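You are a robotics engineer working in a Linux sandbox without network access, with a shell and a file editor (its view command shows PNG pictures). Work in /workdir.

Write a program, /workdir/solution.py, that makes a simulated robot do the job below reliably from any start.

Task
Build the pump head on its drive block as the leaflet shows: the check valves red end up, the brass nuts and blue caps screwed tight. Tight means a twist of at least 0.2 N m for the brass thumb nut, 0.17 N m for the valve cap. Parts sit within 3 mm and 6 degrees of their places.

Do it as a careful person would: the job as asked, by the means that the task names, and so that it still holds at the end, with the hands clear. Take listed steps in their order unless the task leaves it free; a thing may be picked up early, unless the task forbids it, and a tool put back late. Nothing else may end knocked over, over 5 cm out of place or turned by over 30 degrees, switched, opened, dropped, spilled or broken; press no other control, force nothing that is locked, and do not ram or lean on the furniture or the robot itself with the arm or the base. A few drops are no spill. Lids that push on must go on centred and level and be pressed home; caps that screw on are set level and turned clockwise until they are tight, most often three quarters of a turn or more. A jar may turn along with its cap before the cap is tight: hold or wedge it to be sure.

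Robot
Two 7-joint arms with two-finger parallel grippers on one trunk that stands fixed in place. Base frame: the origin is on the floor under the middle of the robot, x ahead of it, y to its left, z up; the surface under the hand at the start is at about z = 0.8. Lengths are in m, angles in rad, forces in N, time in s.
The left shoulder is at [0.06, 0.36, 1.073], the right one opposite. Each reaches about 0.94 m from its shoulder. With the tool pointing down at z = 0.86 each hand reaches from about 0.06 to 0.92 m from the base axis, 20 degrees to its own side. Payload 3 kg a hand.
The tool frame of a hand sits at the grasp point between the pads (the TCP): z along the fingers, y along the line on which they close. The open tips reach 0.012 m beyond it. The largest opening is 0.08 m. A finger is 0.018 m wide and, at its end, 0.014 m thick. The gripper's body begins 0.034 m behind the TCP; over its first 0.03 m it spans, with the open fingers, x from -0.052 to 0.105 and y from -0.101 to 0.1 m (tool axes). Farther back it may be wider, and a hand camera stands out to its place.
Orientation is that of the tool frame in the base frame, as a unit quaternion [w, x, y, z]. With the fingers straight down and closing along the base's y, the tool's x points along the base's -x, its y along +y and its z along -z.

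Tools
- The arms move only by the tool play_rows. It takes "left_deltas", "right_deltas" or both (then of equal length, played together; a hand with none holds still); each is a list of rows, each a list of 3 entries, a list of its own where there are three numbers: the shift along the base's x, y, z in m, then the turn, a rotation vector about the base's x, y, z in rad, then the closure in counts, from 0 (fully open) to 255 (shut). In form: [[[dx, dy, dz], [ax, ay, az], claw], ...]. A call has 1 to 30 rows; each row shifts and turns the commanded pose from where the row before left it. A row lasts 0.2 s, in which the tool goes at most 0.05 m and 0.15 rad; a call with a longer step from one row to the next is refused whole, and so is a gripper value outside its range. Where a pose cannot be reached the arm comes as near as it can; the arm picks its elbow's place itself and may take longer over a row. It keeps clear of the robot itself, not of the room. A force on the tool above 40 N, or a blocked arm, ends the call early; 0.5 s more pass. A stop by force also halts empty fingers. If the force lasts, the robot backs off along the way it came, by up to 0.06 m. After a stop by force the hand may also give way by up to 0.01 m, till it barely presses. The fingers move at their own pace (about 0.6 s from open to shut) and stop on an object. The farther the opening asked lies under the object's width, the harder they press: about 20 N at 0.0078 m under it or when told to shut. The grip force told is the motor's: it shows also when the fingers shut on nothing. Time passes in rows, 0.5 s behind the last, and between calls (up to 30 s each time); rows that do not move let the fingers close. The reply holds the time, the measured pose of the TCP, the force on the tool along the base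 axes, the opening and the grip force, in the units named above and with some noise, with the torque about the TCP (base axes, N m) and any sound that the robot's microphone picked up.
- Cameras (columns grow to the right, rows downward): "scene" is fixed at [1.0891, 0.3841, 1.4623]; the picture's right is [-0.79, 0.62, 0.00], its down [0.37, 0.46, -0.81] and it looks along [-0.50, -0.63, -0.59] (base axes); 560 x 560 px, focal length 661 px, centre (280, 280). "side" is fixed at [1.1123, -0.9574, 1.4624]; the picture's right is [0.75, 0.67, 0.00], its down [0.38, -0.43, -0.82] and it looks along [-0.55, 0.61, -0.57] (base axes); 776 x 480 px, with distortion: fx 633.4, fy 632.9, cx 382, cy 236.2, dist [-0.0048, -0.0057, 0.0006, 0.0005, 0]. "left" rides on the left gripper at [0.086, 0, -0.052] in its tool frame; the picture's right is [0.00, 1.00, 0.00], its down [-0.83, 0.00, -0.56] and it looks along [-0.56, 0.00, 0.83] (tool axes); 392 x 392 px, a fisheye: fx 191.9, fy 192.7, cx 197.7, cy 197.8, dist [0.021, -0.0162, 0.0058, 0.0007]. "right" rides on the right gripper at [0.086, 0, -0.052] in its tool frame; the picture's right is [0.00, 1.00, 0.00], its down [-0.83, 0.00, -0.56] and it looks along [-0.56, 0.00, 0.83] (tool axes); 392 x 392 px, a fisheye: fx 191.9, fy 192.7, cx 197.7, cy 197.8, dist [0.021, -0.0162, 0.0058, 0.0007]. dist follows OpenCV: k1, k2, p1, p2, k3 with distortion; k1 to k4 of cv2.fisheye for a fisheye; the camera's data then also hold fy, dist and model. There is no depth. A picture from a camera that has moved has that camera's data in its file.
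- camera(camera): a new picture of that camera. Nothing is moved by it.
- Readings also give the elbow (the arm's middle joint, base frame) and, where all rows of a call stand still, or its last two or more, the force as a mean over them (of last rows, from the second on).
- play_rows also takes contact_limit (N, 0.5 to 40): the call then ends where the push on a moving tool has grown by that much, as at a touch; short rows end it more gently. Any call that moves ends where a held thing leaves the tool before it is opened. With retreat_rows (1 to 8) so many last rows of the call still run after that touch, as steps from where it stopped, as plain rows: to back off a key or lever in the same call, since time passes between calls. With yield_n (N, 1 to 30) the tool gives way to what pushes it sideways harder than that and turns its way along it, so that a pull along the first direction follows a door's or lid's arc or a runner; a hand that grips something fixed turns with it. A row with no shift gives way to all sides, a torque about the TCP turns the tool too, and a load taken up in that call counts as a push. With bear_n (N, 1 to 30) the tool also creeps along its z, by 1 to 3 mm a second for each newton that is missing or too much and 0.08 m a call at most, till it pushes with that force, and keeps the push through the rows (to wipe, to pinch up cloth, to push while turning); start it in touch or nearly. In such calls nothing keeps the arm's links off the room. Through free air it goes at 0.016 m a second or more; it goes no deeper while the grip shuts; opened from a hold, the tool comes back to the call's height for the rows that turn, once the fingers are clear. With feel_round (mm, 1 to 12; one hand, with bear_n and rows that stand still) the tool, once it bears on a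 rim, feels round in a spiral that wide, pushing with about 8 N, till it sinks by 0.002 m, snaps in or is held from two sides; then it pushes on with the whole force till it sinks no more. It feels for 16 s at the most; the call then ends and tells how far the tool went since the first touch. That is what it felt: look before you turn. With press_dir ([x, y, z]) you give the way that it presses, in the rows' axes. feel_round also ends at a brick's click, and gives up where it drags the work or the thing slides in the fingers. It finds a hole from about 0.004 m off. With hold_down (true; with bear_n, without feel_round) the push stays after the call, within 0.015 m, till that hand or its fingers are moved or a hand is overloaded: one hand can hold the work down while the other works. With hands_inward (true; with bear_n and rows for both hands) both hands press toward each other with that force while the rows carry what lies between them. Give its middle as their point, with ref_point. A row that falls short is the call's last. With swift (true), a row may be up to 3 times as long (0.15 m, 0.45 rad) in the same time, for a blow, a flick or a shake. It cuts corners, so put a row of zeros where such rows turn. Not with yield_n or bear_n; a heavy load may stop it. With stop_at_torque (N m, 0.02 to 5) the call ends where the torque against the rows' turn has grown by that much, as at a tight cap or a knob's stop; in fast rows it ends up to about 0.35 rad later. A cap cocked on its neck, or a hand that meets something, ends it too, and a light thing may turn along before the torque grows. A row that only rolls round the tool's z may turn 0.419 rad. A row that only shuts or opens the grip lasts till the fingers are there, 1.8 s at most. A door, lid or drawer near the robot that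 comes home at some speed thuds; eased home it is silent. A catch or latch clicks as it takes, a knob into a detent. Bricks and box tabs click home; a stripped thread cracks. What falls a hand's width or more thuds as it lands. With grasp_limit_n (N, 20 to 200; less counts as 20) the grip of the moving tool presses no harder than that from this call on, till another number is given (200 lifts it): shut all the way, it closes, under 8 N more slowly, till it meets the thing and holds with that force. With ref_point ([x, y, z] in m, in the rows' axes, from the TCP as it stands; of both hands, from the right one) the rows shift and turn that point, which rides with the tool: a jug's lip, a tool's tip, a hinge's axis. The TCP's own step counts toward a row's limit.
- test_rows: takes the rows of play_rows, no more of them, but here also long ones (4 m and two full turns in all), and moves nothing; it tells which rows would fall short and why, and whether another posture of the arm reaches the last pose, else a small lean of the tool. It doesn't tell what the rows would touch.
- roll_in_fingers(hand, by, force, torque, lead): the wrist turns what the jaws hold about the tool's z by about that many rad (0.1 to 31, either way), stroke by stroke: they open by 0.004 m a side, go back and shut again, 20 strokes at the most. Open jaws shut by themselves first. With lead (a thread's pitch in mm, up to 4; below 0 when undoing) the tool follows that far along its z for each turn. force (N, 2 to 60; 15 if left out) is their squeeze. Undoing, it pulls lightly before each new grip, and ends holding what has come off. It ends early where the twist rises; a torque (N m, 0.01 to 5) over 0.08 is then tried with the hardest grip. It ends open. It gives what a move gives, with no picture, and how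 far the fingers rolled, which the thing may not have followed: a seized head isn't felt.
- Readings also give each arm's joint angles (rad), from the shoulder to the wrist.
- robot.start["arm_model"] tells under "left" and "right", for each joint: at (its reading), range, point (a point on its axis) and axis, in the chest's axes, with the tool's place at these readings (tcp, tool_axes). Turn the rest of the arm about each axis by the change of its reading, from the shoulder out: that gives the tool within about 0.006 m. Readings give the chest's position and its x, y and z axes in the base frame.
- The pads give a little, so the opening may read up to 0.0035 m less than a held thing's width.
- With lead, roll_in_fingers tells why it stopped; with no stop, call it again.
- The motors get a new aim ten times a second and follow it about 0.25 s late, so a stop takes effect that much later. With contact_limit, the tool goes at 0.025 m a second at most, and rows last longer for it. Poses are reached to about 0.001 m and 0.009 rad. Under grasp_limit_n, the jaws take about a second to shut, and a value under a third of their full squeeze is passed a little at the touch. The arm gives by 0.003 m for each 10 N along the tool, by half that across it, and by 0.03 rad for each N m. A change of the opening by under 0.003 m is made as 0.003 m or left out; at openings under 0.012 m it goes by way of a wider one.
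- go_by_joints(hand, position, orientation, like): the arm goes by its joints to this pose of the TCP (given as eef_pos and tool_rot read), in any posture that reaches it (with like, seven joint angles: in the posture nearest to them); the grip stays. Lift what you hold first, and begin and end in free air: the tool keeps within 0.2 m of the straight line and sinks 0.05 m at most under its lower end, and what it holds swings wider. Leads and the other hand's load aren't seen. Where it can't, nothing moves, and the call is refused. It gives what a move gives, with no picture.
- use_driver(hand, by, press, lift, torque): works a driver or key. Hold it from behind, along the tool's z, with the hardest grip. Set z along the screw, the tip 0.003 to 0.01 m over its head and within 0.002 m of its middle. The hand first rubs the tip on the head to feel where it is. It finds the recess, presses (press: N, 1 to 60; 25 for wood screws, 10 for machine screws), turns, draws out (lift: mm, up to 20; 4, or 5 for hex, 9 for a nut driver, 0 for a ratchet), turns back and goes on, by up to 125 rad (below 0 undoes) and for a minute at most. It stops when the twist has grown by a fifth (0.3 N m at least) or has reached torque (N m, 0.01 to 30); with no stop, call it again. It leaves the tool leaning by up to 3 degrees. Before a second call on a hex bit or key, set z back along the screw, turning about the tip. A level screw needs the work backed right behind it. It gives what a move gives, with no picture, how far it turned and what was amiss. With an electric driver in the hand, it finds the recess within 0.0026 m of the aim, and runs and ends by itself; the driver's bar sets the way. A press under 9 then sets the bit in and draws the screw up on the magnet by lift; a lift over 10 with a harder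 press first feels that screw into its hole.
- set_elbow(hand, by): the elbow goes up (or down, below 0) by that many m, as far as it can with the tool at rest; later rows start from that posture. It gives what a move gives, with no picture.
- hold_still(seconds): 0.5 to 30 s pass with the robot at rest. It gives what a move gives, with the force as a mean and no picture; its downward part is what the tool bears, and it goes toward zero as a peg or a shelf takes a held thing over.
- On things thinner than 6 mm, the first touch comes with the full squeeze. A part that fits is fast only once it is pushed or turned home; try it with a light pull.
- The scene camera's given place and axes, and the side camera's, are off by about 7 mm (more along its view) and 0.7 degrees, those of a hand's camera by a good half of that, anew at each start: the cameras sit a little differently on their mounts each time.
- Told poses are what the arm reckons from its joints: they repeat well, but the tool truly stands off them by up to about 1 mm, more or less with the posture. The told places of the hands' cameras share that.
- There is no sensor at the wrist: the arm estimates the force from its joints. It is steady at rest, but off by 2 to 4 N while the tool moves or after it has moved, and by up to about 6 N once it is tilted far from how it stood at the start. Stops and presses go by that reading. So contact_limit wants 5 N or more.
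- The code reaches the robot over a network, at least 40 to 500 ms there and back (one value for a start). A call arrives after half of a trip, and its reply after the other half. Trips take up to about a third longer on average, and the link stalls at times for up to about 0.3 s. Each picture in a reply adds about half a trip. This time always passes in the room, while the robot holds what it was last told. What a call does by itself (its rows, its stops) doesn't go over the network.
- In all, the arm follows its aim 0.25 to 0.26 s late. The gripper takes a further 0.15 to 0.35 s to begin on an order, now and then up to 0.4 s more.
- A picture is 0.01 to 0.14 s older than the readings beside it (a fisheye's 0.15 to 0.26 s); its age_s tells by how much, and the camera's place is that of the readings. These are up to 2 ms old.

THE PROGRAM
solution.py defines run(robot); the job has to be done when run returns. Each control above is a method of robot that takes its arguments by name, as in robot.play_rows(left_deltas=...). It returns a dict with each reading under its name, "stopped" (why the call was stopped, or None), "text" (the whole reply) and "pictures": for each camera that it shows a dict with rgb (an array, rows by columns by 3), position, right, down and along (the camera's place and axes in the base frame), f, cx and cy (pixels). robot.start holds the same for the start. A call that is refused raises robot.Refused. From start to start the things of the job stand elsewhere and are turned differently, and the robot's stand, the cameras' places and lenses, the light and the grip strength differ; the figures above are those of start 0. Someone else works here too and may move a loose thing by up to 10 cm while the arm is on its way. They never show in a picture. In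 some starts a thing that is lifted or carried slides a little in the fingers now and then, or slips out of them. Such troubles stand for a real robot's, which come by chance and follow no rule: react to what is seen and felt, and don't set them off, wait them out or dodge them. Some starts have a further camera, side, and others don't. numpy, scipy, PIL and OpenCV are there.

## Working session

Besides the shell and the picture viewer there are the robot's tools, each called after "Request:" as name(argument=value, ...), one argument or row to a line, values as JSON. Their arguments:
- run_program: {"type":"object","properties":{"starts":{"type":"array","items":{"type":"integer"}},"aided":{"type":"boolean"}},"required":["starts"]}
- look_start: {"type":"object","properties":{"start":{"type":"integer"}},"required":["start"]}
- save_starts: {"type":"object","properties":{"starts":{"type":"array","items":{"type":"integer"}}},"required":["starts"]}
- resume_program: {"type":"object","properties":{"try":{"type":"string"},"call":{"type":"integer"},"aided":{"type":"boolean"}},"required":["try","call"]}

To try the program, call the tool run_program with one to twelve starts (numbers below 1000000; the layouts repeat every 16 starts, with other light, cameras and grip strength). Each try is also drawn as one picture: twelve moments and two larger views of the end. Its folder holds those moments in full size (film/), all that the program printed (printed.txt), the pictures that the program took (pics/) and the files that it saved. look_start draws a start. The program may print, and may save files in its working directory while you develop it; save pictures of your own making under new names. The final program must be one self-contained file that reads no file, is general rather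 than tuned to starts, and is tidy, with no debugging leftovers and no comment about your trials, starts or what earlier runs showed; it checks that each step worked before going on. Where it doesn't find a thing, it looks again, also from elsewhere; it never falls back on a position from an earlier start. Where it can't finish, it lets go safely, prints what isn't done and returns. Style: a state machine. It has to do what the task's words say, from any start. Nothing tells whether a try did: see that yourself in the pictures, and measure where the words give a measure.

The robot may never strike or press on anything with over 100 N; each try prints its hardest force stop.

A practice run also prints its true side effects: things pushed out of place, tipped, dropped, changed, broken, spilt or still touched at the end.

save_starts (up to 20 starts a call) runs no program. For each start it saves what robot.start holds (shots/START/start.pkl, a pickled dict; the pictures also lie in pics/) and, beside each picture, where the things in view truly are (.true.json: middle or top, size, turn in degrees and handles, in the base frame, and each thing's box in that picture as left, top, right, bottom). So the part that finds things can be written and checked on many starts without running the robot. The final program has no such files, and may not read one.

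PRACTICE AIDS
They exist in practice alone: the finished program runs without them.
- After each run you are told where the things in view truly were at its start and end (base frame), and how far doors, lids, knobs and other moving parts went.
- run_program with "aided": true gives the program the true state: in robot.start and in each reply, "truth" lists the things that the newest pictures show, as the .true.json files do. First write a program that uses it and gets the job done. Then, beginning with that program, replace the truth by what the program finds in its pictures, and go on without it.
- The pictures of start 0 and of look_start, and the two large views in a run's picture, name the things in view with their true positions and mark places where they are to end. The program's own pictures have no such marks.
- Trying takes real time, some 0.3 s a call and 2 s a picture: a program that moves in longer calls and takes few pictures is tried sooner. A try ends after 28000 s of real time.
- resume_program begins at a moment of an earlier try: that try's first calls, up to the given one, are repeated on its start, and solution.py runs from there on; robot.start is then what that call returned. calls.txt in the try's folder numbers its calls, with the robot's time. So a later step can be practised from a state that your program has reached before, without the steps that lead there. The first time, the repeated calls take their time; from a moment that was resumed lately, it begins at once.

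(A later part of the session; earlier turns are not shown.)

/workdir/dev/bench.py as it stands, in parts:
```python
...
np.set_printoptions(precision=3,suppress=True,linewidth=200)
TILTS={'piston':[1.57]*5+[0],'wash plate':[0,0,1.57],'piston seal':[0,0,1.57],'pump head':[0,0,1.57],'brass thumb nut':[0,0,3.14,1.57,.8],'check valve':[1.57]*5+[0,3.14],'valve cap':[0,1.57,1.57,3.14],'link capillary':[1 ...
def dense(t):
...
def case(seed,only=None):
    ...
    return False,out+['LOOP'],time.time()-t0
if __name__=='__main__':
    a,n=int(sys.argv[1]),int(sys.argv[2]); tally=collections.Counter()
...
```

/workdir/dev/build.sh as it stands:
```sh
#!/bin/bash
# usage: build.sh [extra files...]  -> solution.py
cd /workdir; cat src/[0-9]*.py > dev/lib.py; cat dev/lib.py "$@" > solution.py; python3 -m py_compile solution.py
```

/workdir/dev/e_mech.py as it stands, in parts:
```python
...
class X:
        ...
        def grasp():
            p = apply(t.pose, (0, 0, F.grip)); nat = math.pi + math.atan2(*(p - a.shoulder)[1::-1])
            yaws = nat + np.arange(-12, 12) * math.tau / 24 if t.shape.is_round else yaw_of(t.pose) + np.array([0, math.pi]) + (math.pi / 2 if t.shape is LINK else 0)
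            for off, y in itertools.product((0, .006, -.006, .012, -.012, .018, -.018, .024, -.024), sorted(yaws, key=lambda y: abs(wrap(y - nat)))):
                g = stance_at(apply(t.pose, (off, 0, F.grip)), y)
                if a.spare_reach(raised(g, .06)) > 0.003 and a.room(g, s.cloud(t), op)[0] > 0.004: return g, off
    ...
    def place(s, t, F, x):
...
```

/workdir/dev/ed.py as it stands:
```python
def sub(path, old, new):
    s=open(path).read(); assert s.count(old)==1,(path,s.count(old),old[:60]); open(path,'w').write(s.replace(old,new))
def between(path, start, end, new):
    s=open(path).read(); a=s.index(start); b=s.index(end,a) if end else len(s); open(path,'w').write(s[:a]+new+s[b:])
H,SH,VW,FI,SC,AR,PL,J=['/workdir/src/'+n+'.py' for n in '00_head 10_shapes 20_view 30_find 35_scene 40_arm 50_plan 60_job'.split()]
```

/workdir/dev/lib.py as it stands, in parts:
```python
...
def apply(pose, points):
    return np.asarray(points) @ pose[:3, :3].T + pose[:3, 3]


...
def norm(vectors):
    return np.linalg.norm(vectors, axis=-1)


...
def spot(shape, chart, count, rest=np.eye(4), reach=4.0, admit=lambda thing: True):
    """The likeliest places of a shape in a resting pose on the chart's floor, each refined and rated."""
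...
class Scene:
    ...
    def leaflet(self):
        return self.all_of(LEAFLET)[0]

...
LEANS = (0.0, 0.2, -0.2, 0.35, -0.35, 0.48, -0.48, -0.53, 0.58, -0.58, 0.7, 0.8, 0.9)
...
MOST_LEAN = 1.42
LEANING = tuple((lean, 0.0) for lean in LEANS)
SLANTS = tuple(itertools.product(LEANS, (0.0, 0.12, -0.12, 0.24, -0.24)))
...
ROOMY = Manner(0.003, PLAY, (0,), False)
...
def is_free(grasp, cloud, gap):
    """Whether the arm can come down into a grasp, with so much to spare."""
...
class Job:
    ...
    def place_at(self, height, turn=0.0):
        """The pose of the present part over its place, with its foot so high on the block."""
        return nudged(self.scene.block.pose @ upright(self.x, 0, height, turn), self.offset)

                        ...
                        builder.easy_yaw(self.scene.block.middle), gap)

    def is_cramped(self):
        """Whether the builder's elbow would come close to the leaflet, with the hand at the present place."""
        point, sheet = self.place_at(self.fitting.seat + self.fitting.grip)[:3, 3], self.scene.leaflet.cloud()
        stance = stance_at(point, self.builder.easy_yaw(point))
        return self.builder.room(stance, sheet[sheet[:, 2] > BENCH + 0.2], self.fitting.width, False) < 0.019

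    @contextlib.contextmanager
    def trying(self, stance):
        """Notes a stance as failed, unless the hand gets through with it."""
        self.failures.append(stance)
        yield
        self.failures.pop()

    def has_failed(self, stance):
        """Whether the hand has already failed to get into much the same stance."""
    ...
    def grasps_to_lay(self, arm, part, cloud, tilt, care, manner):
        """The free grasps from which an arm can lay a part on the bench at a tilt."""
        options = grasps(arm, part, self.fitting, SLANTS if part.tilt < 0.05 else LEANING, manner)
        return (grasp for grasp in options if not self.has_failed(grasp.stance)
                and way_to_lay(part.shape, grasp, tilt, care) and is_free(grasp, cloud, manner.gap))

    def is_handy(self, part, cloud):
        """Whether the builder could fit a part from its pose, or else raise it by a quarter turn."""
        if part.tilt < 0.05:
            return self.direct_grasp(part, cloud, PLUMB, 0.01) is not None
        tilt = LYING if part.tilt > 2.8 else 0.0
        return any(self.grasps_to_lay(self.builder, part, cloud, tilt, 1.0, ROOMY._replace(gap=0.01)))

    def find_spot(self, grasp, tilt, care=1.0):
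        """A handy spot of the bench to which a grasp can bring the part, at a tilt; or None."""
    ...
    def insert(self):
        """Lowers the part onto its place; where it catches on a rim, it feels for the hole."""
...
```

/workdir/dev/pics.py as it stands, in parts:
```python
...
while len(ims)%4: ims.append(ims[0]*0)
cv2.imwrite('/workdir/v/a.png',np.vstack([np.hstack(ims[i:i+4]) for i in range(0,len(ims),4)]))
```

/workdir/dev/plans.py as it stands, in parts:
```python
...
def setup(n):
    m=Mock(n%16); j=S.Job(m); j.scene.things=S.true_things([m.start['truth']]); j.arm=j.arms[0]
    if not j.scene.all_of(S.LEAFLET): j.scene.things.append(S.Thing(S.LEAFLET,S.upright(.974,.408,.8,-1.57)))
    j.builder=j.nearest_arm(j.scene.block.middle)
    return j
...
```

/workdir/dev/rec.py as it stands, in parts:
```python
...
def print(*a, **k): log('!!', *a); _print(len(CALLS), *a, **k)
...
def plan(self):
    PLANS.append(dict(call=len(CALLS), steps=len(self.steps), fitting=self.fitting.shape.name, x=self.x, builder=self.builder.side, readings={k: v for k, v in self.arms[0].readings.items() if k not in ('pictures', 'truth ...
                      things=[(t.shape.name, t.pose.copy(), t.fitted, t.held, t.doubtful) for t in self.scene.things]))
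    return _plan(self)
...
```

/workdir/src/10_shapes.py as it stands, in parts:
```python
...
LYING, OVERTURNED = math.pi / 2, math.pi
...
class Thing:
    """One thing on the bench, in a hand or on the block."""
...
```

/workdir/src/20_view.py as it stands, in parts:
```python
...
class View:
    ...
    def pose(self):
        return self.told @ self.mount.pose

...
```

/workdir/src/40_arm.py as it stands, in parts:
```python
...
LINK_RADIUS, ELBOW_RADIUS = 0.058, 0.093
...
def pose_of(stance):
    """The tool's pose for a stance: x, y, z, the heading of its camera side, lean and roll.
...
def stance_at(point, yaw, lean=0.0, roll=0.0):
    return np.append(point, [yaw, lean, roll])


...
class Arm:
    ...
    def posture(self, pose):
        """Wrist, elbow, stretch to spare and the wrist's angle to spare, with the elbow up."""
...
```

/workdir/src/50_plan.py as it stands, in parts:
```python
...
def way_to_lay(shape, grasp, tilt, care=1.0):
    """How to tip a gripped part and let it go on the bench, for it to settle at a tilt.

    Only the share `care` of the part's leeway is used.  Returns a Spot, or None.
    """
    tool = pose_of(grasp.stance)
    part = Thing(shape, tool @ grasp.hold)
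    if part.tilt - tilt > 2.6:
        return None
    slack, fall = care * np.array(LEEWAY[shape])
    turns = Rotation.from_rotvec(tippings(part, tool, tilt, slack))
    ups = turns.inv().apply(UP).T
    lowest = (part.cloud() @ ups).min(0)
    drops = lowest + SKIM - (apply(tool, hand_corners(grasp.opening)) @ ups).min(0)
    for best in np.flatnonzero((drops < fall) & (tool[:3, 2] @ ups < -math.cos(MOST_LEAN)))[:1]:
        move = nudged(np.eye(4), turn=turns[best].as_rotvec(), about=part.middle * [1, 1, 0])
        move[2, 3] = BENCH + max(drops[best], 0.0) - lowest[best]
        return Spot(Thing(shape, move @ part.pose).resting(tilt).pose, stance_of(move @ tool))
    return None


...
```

```bash
cd /workdir; export OMP_NUM_THREADS=1; sed -i "s/'wash plate':\[0,0,1.57\]/'wash plate':[0,3.14,3.14,1.57]/; s/'pump head':\[0,0,1.57\]/'pump head':[0,3.14,1.57,1.57]/" dev/bench.py; (timeout 550 python dev/bench.py 100 30 plate > /tmp/b1.txt 2>&1 &) ; cat > /tmp/t8.py <<'EOF'
import sys; sys.path.insert(0,'/workdir/dev')
from plans import *
for n in range(16):
    j=setup(n); out=[]
    for j.fitting,j.x in j.steps: out.append(int(j.is_cramped()))
    print(n,*out)
EOF
timeout 100 python /tmp/t8.py; timeout 400 python dev/bench.py 200 16 head; sleep 60; cat /tmp/b1.txt
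```

```text
0 0 0 0 0 0 0 0 0 0 0 0 0 0
1 0 0 0 0 0 0 0 0 0 0 0 0 0
2 0 0 0 0 0 0 0 0 0 0 0 0 0
3 0 0 0 0 0 0 0 0 0 0 0 0 0
4 0 0 0 0 0 0 0 0 0 0 0 0 0
5 0 0 0 0 0 0 0 0 0 0 0 0 0
6 0 0 0 0 0 0 0 0 0 0 0 0 0
7 0 0 0 0 0 0 0 0 0 0 0 0 0
8 0 0 0 0 0 0 0 0 0 0 0 0 0
9 0 0 0 0 0 0 0 0 0 0 0 0 0
10 0 0 0 0 0 0 0 0 0 0 0 0 0
11 0 0 0 0 0 0 1 0 0 0 0 0 0
12 0 0 0 0 0 0 0 0 0 0 0 0 0
13 0 0 0 0 0 0 0 0 0 0 0 0 0
14 0 0 0 0 0 0 0 0 0 0 0 0 0
15 0 0 0 0 0 0 0 1 0 0 0 0 0
OK  200 L8 head t1.6 z0 at[ 0.763 -0.277] blk[ 0.019 -0.207] gap74 0s r:w16,l0.48>-0.94,r0.0,t0.0
OK  201 L9 head t1.6 z0 at[ 0.675 -0.477] blk[0.243 0.077] gap43 0s r:w16,l-0.20>1.37,r-0.0,t0.0
OK  202 L10 head t0.0 z0 at[ 0.649 -0.403] blk[0.024 0.202] gap60 0s
OK  203 L11 head t0.0 z0 at[ 0.934 -0.127] blk[ 0.388 -0.044] gap53 4s LEAFLET r:w32,l-0.58>-0.58,r-0.0,t0.0
OK  204 L12 head t0.0 z0 at[ 0.609 -0.412] blk[ 0.194 -0.166] gap19 0s
OK  205 L13 head t1.6 z0 at[ 0.667 -0.023] blk[-0.011 -0.092] gap12 3s r:w16,l0.00>1.42,r-0.0,t0.0
OK  206 L14 head t0.0 z0 at[ 0.612 -0.458] blk[-0.189  0.123] gap21 0s
OK  207 L15 head t1.6 z0 at[ 0.614 -0.307] blk[-0.189 -0.016] gap27 2s r:w16,l-0.20>1.37,r0.0,t0.0
OK  208 L0 head t0.0 z0 at[ 0.64  -0.457] blk[-0.179 -0.008] gap4 0s
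OK  209 L1 head t1.6 z0 at[ 0.616 -0.506] blk[ 0.172 -0.126] gap31 1s r:w16,l-0.20>1.37,r-0.0,t0.0
OK  210 L2 head t1.6 z0 at[ 0.593 -0.649] blk[-0.344  0.063] gap21 0s r:w16,l0.48>-0.94,r0.0,t0.0
OK  211 L3 head t1.6 z0 at[ 0.639 -0.376] blk[-0.17   0.069] gap5 0s r:w16,l-0.20>1.37,r0.0,t0.0
OK  212 L4 head t1.6 z0 at[ 0.643 -0.475] blk[0.212 0.092] gap74 0s r:w16,l-0.20>1.37,r-0.0,t0.0
BAD 213 L5 head t3.1 z0 at[ 0.583 -0.356] blk[-0.226  0.087] gap27 12s r:w32,l0.35>-1.22,r0.0,t1.6 r:w32,l0.90>0.90,r0.0,t1.6 r:w32,l0.90>0.90,r0.0,t1.6 r:w32,l0.90>0.90,r0.0,t1.6 r:w32,l0.90>0.90,r0.0,t1.6 r:w32,l0.90>0.90,r0.0,t1.6 r:w32,l0.90>0.90,r0.0,t1.6 LOOP
BAD 214 L6 head t3.1 z0 at[0.62 0.36] blk[-0.229 -0.104] gap98 7s l:w32,l0.20>-1.37,r0.0,t1.6 l:w32,l0.90>0.90,r0.0,t1.6 l:w32,l0.90>0.90,r0.0,t1.6 l:w32,l0.90>0.90,r0.0,t1.6 l:w32,l0.90>0.90,r0.0,t1.6 l:w32,l0.90>0.90,r0.0,t1.6 l:w32,l0.90>0.90,r0.0,t1.6 LOOP
OK  215 L7 head t0.0 z0 at[ 0.665 -0.381] blk[0.092 0.112] gap40 1s r:w32,l-0.20>-0.20,r-0.0,t0.0
[(('head', False), 2), (('head', True), 14)]
BAD 100 L4 plate t3.1 z0 at[ 0.844 -0.325] blk[0.059 0.29 ] gap100 12s r:w32,l-0.20>1.37,r0.0,t1.6 r:w32,l0.90>0.90,r0.0,t1.6 r:w32,l0.90>0.90,r0.0,t1.6 r:w32,l0.90>0.90,r0.0,t1.6 r:w32,l0.90>0.90,r0.0,t1.6 r:w32,l0.90>0.90,r0.0,t1.6 r:w32,l0.90>0.90,r0.0,t1.6 LOOP
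OK  101 L5 plate t0.0 z0 at[ 0.744 -0.339] blk[-0.209 -0.074] gap53 0s
OK  102 L6 plate t3.1 z0 at[0.742 0.311] blk[-0.18   0.018] gap52 1s l:w32,l0.20>-1.37,r0.0,t1.6 l:w32,l0.70>-0.76,r0.0,t0.0
BAD 103 L7 plate t0.0 z0 at[ 0.73  -0.463] blk[0.048 0.207] gap12 18s LEAFLET STUCK
OK  104 L8 plate t0.0 z0 at[ 0.672 -0.232] blk[ 0.    -0.108] gap29 1s r:w32,l0.00>-0.00,r-0.0,t0.0
BAD 105 L9 plate t3.1 z0 at[ 0.612 -0.416] blk[ 0.216 -0.008] gap6 8s r:w32,l0.20>-1.37,r0.0,t1.6 r:w32,l0.90>0.90,r0.0,t1.6 r:w32,l0.90>0.90,r0.0,t1.6 r:w32,l0.90>0.90,r0.0,t1.6 r:w32,l0.90>0.90,r0.0,t1.6 r:w32,l0.90>0.90,r0.0,t1.6 r:w32,l0.90>0.90,r0.0,t1.6 LOOP
OK  106 L10 plate t0.0 z0 at[ 0.812 -0.426] blk[-0.139  0.214] gap64 0s
```

```bash
cd /workdir; export OMP_NUM_THREADS=1; pkill -f bench.py; python - <<'EOF'
import sys; sys.path.insert(0,'/workdir/dev')
from ed import *
between(J,'    def is_cramped','    @contextlib','''    def is_cramped(self):
        """Whether the builder's elbow would come close to the leaflet, with the hand at the present place."""
        point = self.place_at(self.fitting.seat + self.fitting.grip)[:3, 3]
        elbow = self.builder.posture(pose_of(stance_at(point, 0.0)))[1]
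        return norm(self.scene.leaflet.cloud() - elbow).min() < ELBOW_RADIUS + 0.02

''')
sub(PL,'''    turns = Rotation.from_rotvec(tippings''','''    if part.is_flipped and tilt == LYING:
        fall = 0.001
    turns = Rotation.from_rotvec(tippings''')
EOF
sed -i 's/if part.is_flipped and tilt == LYING:/if part.tilt > 2.8 and tilt == LYING and not shape.is_round:/' src/50_plan.py; dev/build.sh dev/rec.py; timeout 100 python /tmp/t8.py | grep " 1"; cat > /tmp/t9.py <<'EOF'
import sys; sys.path.insert(0,'/workdir/dev')
from bench import *
j,p,name=case(int(sys.argv[1]),sys.argv[2:]); j.plan(); print(name,j.grasp.stance,j.spot.stance); p.pose=j.spot.pose; print(p.pose)
cloud=j.scene.cloud()
for care in (.4,1.):
  for g in list(j.grasps_to_lay(j.builder,p,cloud,0.,care,S.ROOMY))[:12]:
    w=S.way_to_lay(p.shape,g,0.,care); t=time.time(); s=j.find_spot(g,0.,care)
    print(care,round(g.cost,2),g.width,g.stance,'->',w.stance,'tilt',round(S.Thing(p.shape,S.pose_of(w.stance)@g.hold).tilt,2),None if s is None else s.stance,round(time.time()-t,1))
EOF
timeout 300 python /tmp/t9.py 100 plate
```

```text
15 0 0 0 0 0 0 0 1 0 0 0 0 0
100 L4 plate t3.1 z0 at[ 0.844 -0.325] blk[0.059 0.29 ] gap100 [ 0.843 -0.326  0.822  3.651 -0.2    0.   ] [ 0.729 -0.033  0.879 -0.538  1.371  0.   ]
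[[ 0.     0.513  0.859  0.732]
 [ 0.     0.859 -0.513 -0.035]
 [-1.     0.     0.     0.878]
 [ 0.     0.     0.     1.   ]]
```

```bash
cd /workdir; export OMP_NUM_THREADS=1; python - <<'EOF'
import sys; sys.path.insert(0,'/workdir/dev')
from ed import *
sub(J,'''        return any(self.grasps_to_lay(self.builder, part, cloud, tilt, 1.0, ROOMY._replace(gap=0.01)))
''','''        options = self.grasps_to_lay(self.builder, part, cloud, tilt, 1.0, ROOMY._replace(gap=0.01))
        return any(is_free(grasp, part.cloud(), ROOMY.gap) for grasp in options)
''')
sub(PL,'LEANING = tuple((lean, 0.0) for lean in LEANS)','LEANING = tuple((lean, 0.0) for lean in (*LEANS, 1.15, 1.35))')
EOF
dev/build.sh dev/rec.py; (timeout 500 python dev/bench.py 100 30 plate > /tmp/b1.txt 2>&1 &) ; timeout 500 python dev/bench.py 213 24 head | grep -v "t0.0 z"; cat /tmp/b1.txt
```

```text
OK  213 L5 head t3.1 z0 at[ 0.583 -0.356] blk[-0.226  0.087] gap27 19s r:w32,l0.35>-1.22,r0.0,t1.6 r:w32,l0.90>-0.67,r0.0,t0.0
OK  214 L6 head t3.1 z0 at[0.62 0.36] blk[-0.229 -0.104] gap98 1s l:w32,l-0.20>1.37,r-0.0,t1.6 l:w32,l0.90>-0.67,r0.0,t0.0
OK  217 L9 head t1.6 z0 at[ 0.692 -0.463] blk[0.223 0.085] gap21 0s r:w16,l-0.20>1.37,r0.0,t0.0
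OK  218 L10 head t1.6 z0 at[ 0.7   -0.445] blk[-0.029  0.241] gap32 0s r:w16,l-0.20>1.37,r0.0,t0.0
OK  100 L4 plate t3.1 z0 at[ 0.844 -0.325] blk[0.059 0.29 ] gap100 8s r:w32,l-0.20>1.37,r0.0,t1.6 r:w18,l1.15>0.49,r-1.3,t0.0
OK  101 L5 plate t0.0 z0 at[ 0.744 -0.339] blk[-0.209 -0.074] gap53 0s
OK  102 L6 plate t3.1 z0 at[0.742 0.311] blk[-0.18   0.018] gap52 1s l:w32,l0.20>-1.37,r0.0,t1.6 l:w32,l0.70>-0.76,r0.0,t0.0
BAD 103 L7 plate t0.0 z0 at[ 0.73  -0.463] blk[0.048 0.207] gap12 19s LEAFLET STUCK
OK  104 L8 plate t0.0 z0 at[ 0.672 -0.232] blk[ 0.    -0.108] gap29 1s r:w32,l0.00>-0.00,r-0.0,t0.0
OK  105 L9 plate t3.1 z0 at[ 0.612 -0.416] blk[ 0.216 -0.008] gap6 2s r:w32,l-0.20>1.37,r-0.0,t1.6 l:w32,l0.70>-0.76,r0.0,t0.0
OK  106 L10 plate t0.0 z0 at[ 0.812 -0.426] blk[-0.139  0.214] gap64 0s
BAD 107 L11 plate t1.6 z0 at[ 0.64 -0.18] blk[ 0.091 -0.076] gap9 242s LEAFLET STUCK
OK  108 L12 plate t0.0 z0 at[ 0.75  -0.275] blk[0.129 0.02 ] gap4 6s r:w32,l0.58>0.58,r0.0,t0.0
OK  109 L13 plate t3.1 z0 at[ 0.675 -0.212] blk[-0.134  0.052] gap9 6s r:w32,l0.35>-1.22,r0.0,t1.6 r:w18,l1.15>0.54,r-1.3,t0.0
OK  110 L14 plate t3.1 z0 at[ 0.768 -0.388] blk[-0.162 -0.045] gap6 2s r:w32,l-0.20>1.37,r-0.0,t1.6 r:w18,l1.15>0.54,r1.3,t0.0
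OK  111 L15 plate t3.1 z0 at[ 0.612 -0.551] blk[-0.084 -0.237] gap67 2s r:w32,l-0.20>1.37,r-0.0,t1.6 l:w32,l0.70>-0.76,r0.0,t0.0
```

```bash
cd /workdir; export OMP_NUM_THREADS=1; pkill -f bench.py; cat > dev/top.py <<'EOF'
"""top views of bench cases: top.py filter seed..."""
import sys; sys.path.insert(0,'/workdir/dev')
from bench import *
import cv2
def top(j,p,name,half=.17,k=1150):
    im=np.full((int(2*half*k),)*2+(3,),255,np.uint8); c=p.middle
    for t in j.scene.things:
        for s in t.shape.solids:
            P=S.apply(t.pose@s.place,s.cloud()); uv=np.int32(np.c_[(c[1]-P[:,1]+half)*k,(c[0]-P[:,0]+half)*k])
            cv2.polylines(im,[cv2.convexHull(uv)],True,(0,0,255) if t is p else (90,90,90),1)
    cv2.putText(im,name[:44],(3,12),0,.42,(200,0,0),1); cv2.rectangle(im,(0,0),(im.shape[1]-1,im.shape[0]-1),(0,0,0)); return im
if __name__=='__main__':
    ims=[]
    for a in sys.argv[1:]:
        f,s=a.split(':'); ims.append(top(*case(int(s),[f] if f else None)))
    while len(ims)%4: ims.append(ims[0]*0)
    cv2.imwrite('/workdir/v/a.png',np.vstack([np.hstack(ims[i:i+4]) for i in range(0,len(ims),4)]))
EOF
timeout 100 python dev/top.py plate:103 plate:107 plate:112 head:219 head:220 head:221 head:222 plate:108
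```

```text
(no output)
```

View /workdir/v/a.png

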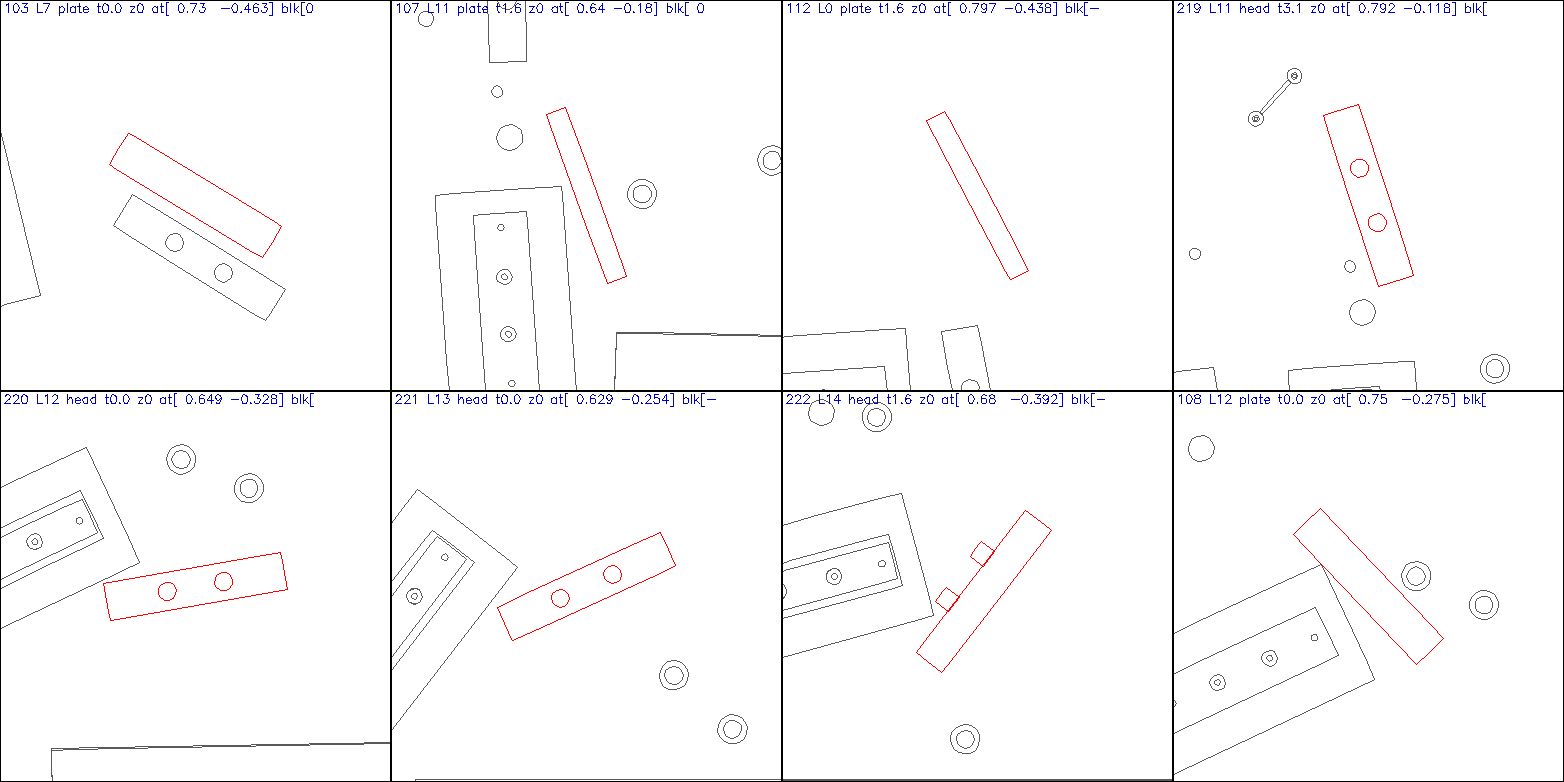

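```bash
cd /workdir; wc -l src/*; cat src/50_plan*
```

```text
    90 src/00_head.py
   274 src/10_shapes.py
   260 src/20_view.py
   206 src/30_find.py
   204 src/35_scene.py
   456 src/40_arm.py
   275 src/50_plan.py
   748 src/60_job.py
  2513 total

# ---------------------------------------------------------------------------- planning

# How each kind of part is gripped and fitted, in the leaflet's order.  `width` lies between the
# pads and `grip` is the height of the grasp point over the part's foot.  The finger tips can
# press on it at the height `top`, standing `tips` apart.  `places` lie along the block, on the
# `base` part.  The foot meets the base at the height `entry`, slides in as far as `stop` and
# ends at `seat`; a threaded part gets there along its `pitch`, and has to take a `twist`.
Fitting = namedtuple("Fitting", "shape width grip top tips places base entry stop seat pitch twist",
                     defaults=(0, 0))
BORES, STUDS = (-BORE_X, BORE_X), (-STUD_X, STUD_X)
FITTINGS = (
    Fitting(PISTON, 0.0138, 0.037, 0.066, 0.0, BORES, BLOCK, 0.05, 0.036, 0.026),
    Fitting(PLATE, 0.032, 0.022, 0.018, 0.013, (0,), BLOCK, 0.105, 0.0525, 0.05),
    Fitting(SEAL, 0.0138, 0.0138, 0.0088, 0.008, BORES, PLATE, 0.092, 0.069, 0.068),
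    Fitting(HEAD, 0.032, 0.022, 0.028, 0.013, (0,), BLOCK, 0.105, 0.068, 0.068),
    Fitting(NUT, 0.0256, 0.016, 0.017, 0.016, STUDS, BLOCK, 0.105, 0.1018, 0.096, 0.001, 0.2),
    Fitting(VALVE, 0.0098, 0.026, 0.024, 0.0, BORES, HEAD, 0.11, 0.098, 0.096),
    Fitting(CAP, 0.0226, 0.024, 0.026, 0.013, BORES, HEAD, 0.12, 0.1084, 0.104, 0.0015, 0.17),
    Fitting(LINK, 0.063, 0.025, 0.0248, 0.055, (0,), HEAD, 0.13, 0.127, 0.122))
# From what tilt off a resting pose, and from what height, a part that is let go settles in it.
LEEWAY = {PISTON: (0.16, 0.002), PLATE: (0.6, 0.042), SEAL: (0.6, 0.01), HEAD: (0.6, 0.032),
          NUT: (0.4, 0.008), VALVE: (0.2, 0.003), CAP: (0.35, 0.004), LINK: (0.09, 0.002)}
LEANS = (0.0, 0.2, -0.2, 0.35, -0.35, 0.48, -0.48, -0.53, 0.58, -0.58, 0.7, 0.8, 0.9)
OFF_CENTRE = {PLATE: (0, 0.008, 0.02, 0.035), HEAD: (0, 0.006, 0.012)}  # where else pads may take them
MOST_LEAN = 1.42
LEANING = tuple((lean, 0.0) for lean in (*LEANS, 1.15, 1.35))
SLANTS = tuple(itertools.product(LEANS, (0.0, 0.12, -0.12, 0.24, -0.24)))
PLUMB, NEAR_PLUMB = ((0.0, 0.0),), ((0.0, 0.0), (0.2, 0.0), (-0.2, 0.0))
ALL_ROUND = np.arange(24) * math.tau / 24
PLAY = 0.017  # how much wider than a part the fingers open
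SNUG_PLAY = 0.007
PAD = 0.007  # how far beyond the grasp point the pads take hold
TIPS = 0.012  # how far the finger tips reach beyond it
SKIM = 0.0018  # how close the hand may come to what a part rests on
PLUG_WIDTH, PORT_WIDTH, ROD_WIDTH = 0.013, 0.0158, 0.005
PINCH_OPENING = 0.05
OUTERMOST = 0.9  # how far to the side the leaflet's middle may be slid
STROKE = 3.0  # the most that the wrist turns in one go

# How to go about a grasp: the gap to keep from things, how much wider than the part to open, how
# far beside the pads' middle the part may lie, and whether they may close on it at any angle.
Manner = namedtuple("Manner", "gap play offsets skew")
ROOMY = Manner(0.003, PLAY, (0,), False)
SNUG = Manner(0.0008, SNUG_PLAY, (0, 0.003, -0.003, 0.006, -0.006), False)
SKEW = Manner(0.0015, SNUG_PLAY, (0, 0.004, -0.004), True)
Grasp = namedtuple("Grasp", "cost arm stance hold width opening skew")
Spot = namedtuple("Spot", "pose stance")  # where a part comes to rest, and where the hand lets go


def near(cloud, point, distance):
    return cloud[norm(cloud[:, :2] - point[:2]) < distance]


def turns_of(part):
    """The turns about its axis that leave a part looking the same."""
    if abs(part.pose[2, 2]) < 0.99:
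        return np.zeros(1)
    return ALL_ROUND if part.shape.is_round else np.array([0, math.pi])


def no_worse(part):
    """The tilts at which a part may be laid down, the most upright first."""
    return [tilt for tilt in (0.0, LYING, OVERTURNED) if tilt < part.tilt + 0.4]


def over_floor(stance, opening, floor=BENCH):
    """The stance, raised if the hand would otherwise touch the floor."""
    return raised(stance, max(0.0, floor + SKIM - hand_floor(stance, opening)))


def handles(fitting, tilt):
    """Where a part can be gripped squarely: the pads' middle, the line on which they close, and the width."""
    shape, width, level = fitting.shape, fitting.width, fitting.grip - PAD
    lines = heading(ALL_ROUND)
    if shape is LINK:
        yield from (((0, 0, z), line, width) for z in (level, level + 0.004) for line in lines[::12])
        yield from (((x, 0, level), line, PLUG_WIDTH) for x in BORES for line in lines)
        return
    if shape is HEAD and 0.6 < tilt < 2.4:
        yield from (((x, 0, 0.0415), line, PORT_WIDTH) for x in BORES for line in lines[::12])
    length = shape.height if shape.is_round else shape.solids[0].high[2]
    across = [(length - level if tilt > 2.8 else level, width)]
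    if shape is PISTON and tilt > 0.6:
        across += [(0.012, width), (0.056, ROD_WIDTH)]
    for x in {sign * x for x in OFF_CENTRE.get(shape, [0]) for sign in BOTH}:
        yield from (((x, 0, z), line, wide) for z, wide in across
                    for line in (lines if shape.is_round else lines[6::12]))
        yield from (((x, 0, length / 2), sign * UP, length) for sign in BOTH)


def skew_handles(part):
    """The like for pads that close on a part at any angle, and turn it as they do."""
    for line in heading(ALL_ROUND) @ part.pose[:3, :3]:
        width = np.ptp(part.shape.cloud @ line)
        if width < FULL_OPENING - SNUG_PLAY:
            yield part.shape.middle, line, width


def grasps(arm, part, fitting, slants, manner=ROOMY):
    """The ways in which an arm can reach for a part and grip it, the plainest first.

    Where the pads do not meet the part squarely, they turn it as they close.
    """
    easy, floor, lying = arm.easy_yaw(part.middle), part.floor, abs(part.pose[2, 2]) < 0.8
    offsets = [0] if part.shape in OFF_CENTRE else manner.offsets
    most_slope = 0.45 if part.leans and not part.shape.is_round else 0.132
    options = []
    for point, line, width in skew_handles(part) if manner.skew else handles(fitting, part.tilt):
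        line = part.pose[:3, :3] @ line
        if abs(line[2]) < most_slope:
            yaw = math.atan2(line[1], line[0]) + math.pi / 2
            cost = 15 * math.dist(point, (0, 0, fitting.grip - PAD)) + 0.08 * abs(wrap(yaw - easy))
            for (lean, roll), offset, share in itertools.product(
                    slants, offsets, (0, 0.6) if abs(line[2]) > 0.132 else (0,)):
                roll -= share * line[2]
                options.append((cost + 15 * abs(offset) + max(lean, -1.5 * lean) + 5 * abs(roll + line[2]),
                                tuple(point), tuple(line), offset, yaw, lean, roll, width))
    for cost, point, line, offset, yaw, lean, roll, width in sorted(options):
        point = apply(part.pose, point) + offset * heading(yaw)
        opening = min(width + manner.play, FULL_OPENING)
        stance = over_floor(backed(stance_at(point, yaw, lean, roll), PAD), opening, floor)
        tool = pose_of(stance)
        tips = apply(tool, [(x, 0, TIPS) for x in (-0.009, 0.009)])[:, 2].min()
        if tips < (point[2] - 0.002 if lying else floor + part.shape.height - 0.004):
            tool = nudged(tool, turn=np.cross(tool[:3, 1], line), about=apply(tool, (0, 0, PAD)))
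            yield Grasp(cost, arm, stance, inverse(tool) @ part.pose, width, opening, manner.skew)


def is_free(grasp, cloud, gap):
    """Whether the arm can come down into a grasp, with so much to spare."""
    arm, stance = grasp.arm, grasp.stance
    if arm.spare_reach(stance) < gap or arm.spare_reach(raised(stance, 0.07)) < gap:
        return False
    cloud = cloud[cloud[:, 2] > hand_floor(stance, grasp.opening) - SKIM + 0.0005]
    return all(arm.room(raised(stance, by), cloud, grasp.opening, False) > gap
               for by in (0, 0.02, 0.04, 0.06))


def tippings(part, tool, tilt, slack):
    """The turns that bring a part to a tilt or, the later ones, short of it by up to the slack.

    A long part that lies upside down can't be rolled over so near the bench; it is stood on its end.
    """
    hinges, whole = [unit(np.cross(UP, part.pose[:3, 2]))], tilt - part.tilt
    if part.tilt > 2.8 and tilt == LYING:
        if not part.shape.is_round:
            return [unit(np.cross(end, UP)) * math.acos(end[2]) for end in np.outer(BOTH, part.pose[:3, 0])]
        hinges = np.outer(BOTH, tool[:3, 1])
    angles = whole - math.copysign(1, whole) * np.linspace(0, min(slack, abs(whole)), 12)
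    return [angle * hinge for angle in angles for hinge in hinges]


def way_to_lay(shape, grasp, tilt, care=1.0):
    """How to tip a gripped part and let it go on the bench, for it to settle at a tilt.

    Only the share `care` of the part's leeway is used.  Returns a Spot, or None.
    """
    tool = pose_of(grasp.stance)
    part = Thing(shape, tool @ grasp.hold)
    if part.tilt - tilt > 2.6:
        return None
    slack, fall = care * np.array(LEEWAY[shape])
    if part.tilt > 2.8 and tilt == LYING and not shape.is_round:
        fall = 0.001
    turns = Rotation.from_rotvec(tippings(part, tool, tilt, slack))
    ups = turns.inv().apply(UP).T
    lowest = (part.cloud() @ ups).min(0)
    drops = lowest + SKIM - (apply(tool, hand_corners(grasp.opening)) @ ups).min(0)
    for best in np.flatnonzero((drops < fall) & (tool[:3, 2] @ ups < -math.cos(MOST_LEAN)))[:1]:
        move = nudged(np.eye(4), turn=turns[best].as_rotvec(), about=part.middle * [1, 1, 0])
        move[2, 3] = BENCH + max(drops[best], 0.0) - lowest[best]
        return Spot(Thing(shape, move @ part.pose).resting(tilt).pose, stance_of(move @ tool))
    return None


def placings(arm, part, hold, cloud, opening, rise, yaw, gap=0.002):
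    """The turns about its axis in which a held part can be put at its pose, those near `yaw` first."""
    stances = {turn: stance_of(part.pose @ upright(0, 0, 0, turn) @ inverse(hold)) for turn in turns_of(part)}
    for turn in sorted(stances, key=lambda t: abs(wrap(stances[t][3] - yaw))):
        way = [raised(stances[turn], by) for by in (0, rise / 3, rise)]
        if (all(arm.spare_reach(stance) > gap for stance in way)
                and all(arm.room(stance, cloud, opening, False) > gap for stance in way)):
            yield turn


def side_gap(shape, pose, cloud):
    """The room around a shape that rests on the bench."""
    into = inverse(upright(*pose[:3, 3], yaw_of(pose)))
    own = apply(into @ pose, shape.cloud)[:, :2]
    return box_gap(apply(into, cloud)[:, :2], own.min(0), own.max(0)).min(initial=1.0)


def free_spots(part, builder, cloud, room):
    """Poses on the bench to which a part can be shifted and turned, in the builder's reach.

    The nearest come first, as far as they have `room` around them.
    """
    spots = grid_of(np.arange(0.44, 0.84, 0.02), np.arange(-0.6, 0.61, 0.02), [part.middle[2]])
    away = norm((spots - builder.shoulder)[:, :2])
    spots = spots[(away > 0.42) & (away < 0.77)]
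    gaps = KDTree(cloud[:, :2]).query(spots[:, :2])[0]
    order = np.argsort(norm(spots - part.middle) + 2 * np.maximum(room - gaps, 0))
    count = {1: 12, 2: 6}.get(len(turns_of(part)), 1)
    turns = [(-1) ** k * ((k + 1) // 2) * math.pi / 6 for k in range(count)]
    for spot in spots[order][gaps[order] > 0.04]:
        for turn in turns:
            pose = nudged(part.pose, spot - part.middle, turn * UP, part.middle)
            if side_gap(part.shape, pose, near(cloud, spot, 0.15)) > 0.025:
                yield pose


def clear_sector(arm, stance, sink, cloud, opening):
    """The headings between which the hand can turn on the spot while it sinks by so much."""
    def clear(yaw):
        turned = stance_at(stance[:3], yaw)
        return all(arm.spare_reach(s) > 0.001 and arm.room(s, cloud, opening, False) > 0.0015
                   for s in (turned, raised(turned, -sink)))

    low, high = ([stance[3], *itertools.takewhile(clear, stance[3] + sign * ALL_ROUND[1:])][-1]
                 for sign in BOTH)
    easy = stance[3] + wrap(arm.easy_yaw(stance[:3]) - stance[3])
    middle = min(max(easy, low + STROKE / 2), high - STROKE / 2)
    return max(low, middle - STROKE / 2), min(high, middle + STROKE / 2)


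def touching(arm, point):
    """The least leaning stance in which the shut finger tips touch a point from above."""
    outward = bearing(arm.shoulder, point)
    for lean in np.arange(0.3, 0.91, 0.05):
        stance = stance_at(point - 0.002 * heading(outward) + 0.015 * UP, outward, lean)
        if min(arm.spare_reach(raised(stance, by)) for by in (-0.004, 0.06)) > 0.002:
            return stance
    return None


def drag_way(arm, part, cloud):
    """The stances that draw a part toward the arm by its top, so that nothing is in the way."""
    body = part.shape.solids[0]
    points = apply(part.pose @ body.place, body.cloud())
    top = np.append(points.mean(0)[:2], points[:, 2].max())
    inward = bearing(top, arm.shoulder)
    for length, beyond, turn in grid_of((0.09, 0.07, 0.05), (0.008, 0), (0, 0.3, -0.3, 0.6, -0.6)):
        shifts = np.linspace(0, length, 10)[:, None] * heading(inward + turn)
        way = [touching(arm, top - beyond * heading(inward) + shift) for shift in shifts]
        if all(stance is not None and arm.room(stance, cloud, 0.0) > 0.004
               and side_gap(part.shape, nudged(part.pose, shift), cloud) > 0.012
               for stance, shift in zip(way, shifts)):
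            return way
    raise Trouble(f"the {part.shape.name} cannot be drawn nearer")


def leaflet_track(home, offset):
    """The leaflet's pose when slid outward by so much: square to the bench, along its near edge."""
    share = min(1.0, offset / 0.2)
    askew = wrap(2 * yaw_of(home) - math.pi) / 2
    return nudged(home, (-0.05 * share, math.copysign(offset, home[1, 3]), 0), -share * askew * UP)


def leaflet_way(arm, leaflet, home, offset, cloud):
    """The stances in which a hand that pinches the leaflet's inner edge slides it to an offset."""
    sheet = LEAFLET.solids[0]
    inner = -math.copysign(1, home[1, 0] * home[1, 3])
    offsets = np.linspace(abs(leaflet.pose[1, 3] - home[1, 3]), min(offset, OUTERMOST - abs(home[1, 3])), 21)
    poses = [leaflet.pose] + [leaflet_track(home, by) for by in offsets[1:]]
    for slant, up, flip in grid_of((0.35, 0.5, 0.15), (-0.02, 0.01, -0.05, 0.04, 0.07), (1, -1)):
        fingers, closing = np.array([-inner * math.cos(slant), -math.sin(slant), 0]), flip * inner * UP
        pinch = frame((inner * (sheet.high[0] - 0.008), up, sheet.low[2] / 2))
        pinch[:3, :3] = np.column_stack([np.cross(closing, fingers), closing, fingers])
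        way = [stance_of(pose @ sheet.place @ pinch) for pose in poses]
        if all(arm.spare_reach(stance) > 0.004 and arm.room(stance, cloud, PINCH_OPENING) > 0.012
               and hand_floor(stance, PINCH_OPENING) > BENCH + 0.012
               for stance in way + [backed(way[0], 0.05), backed(way[-1], 0.05)]):
            return way
    raise Trouble("the leaflet cannot be slid along")
```

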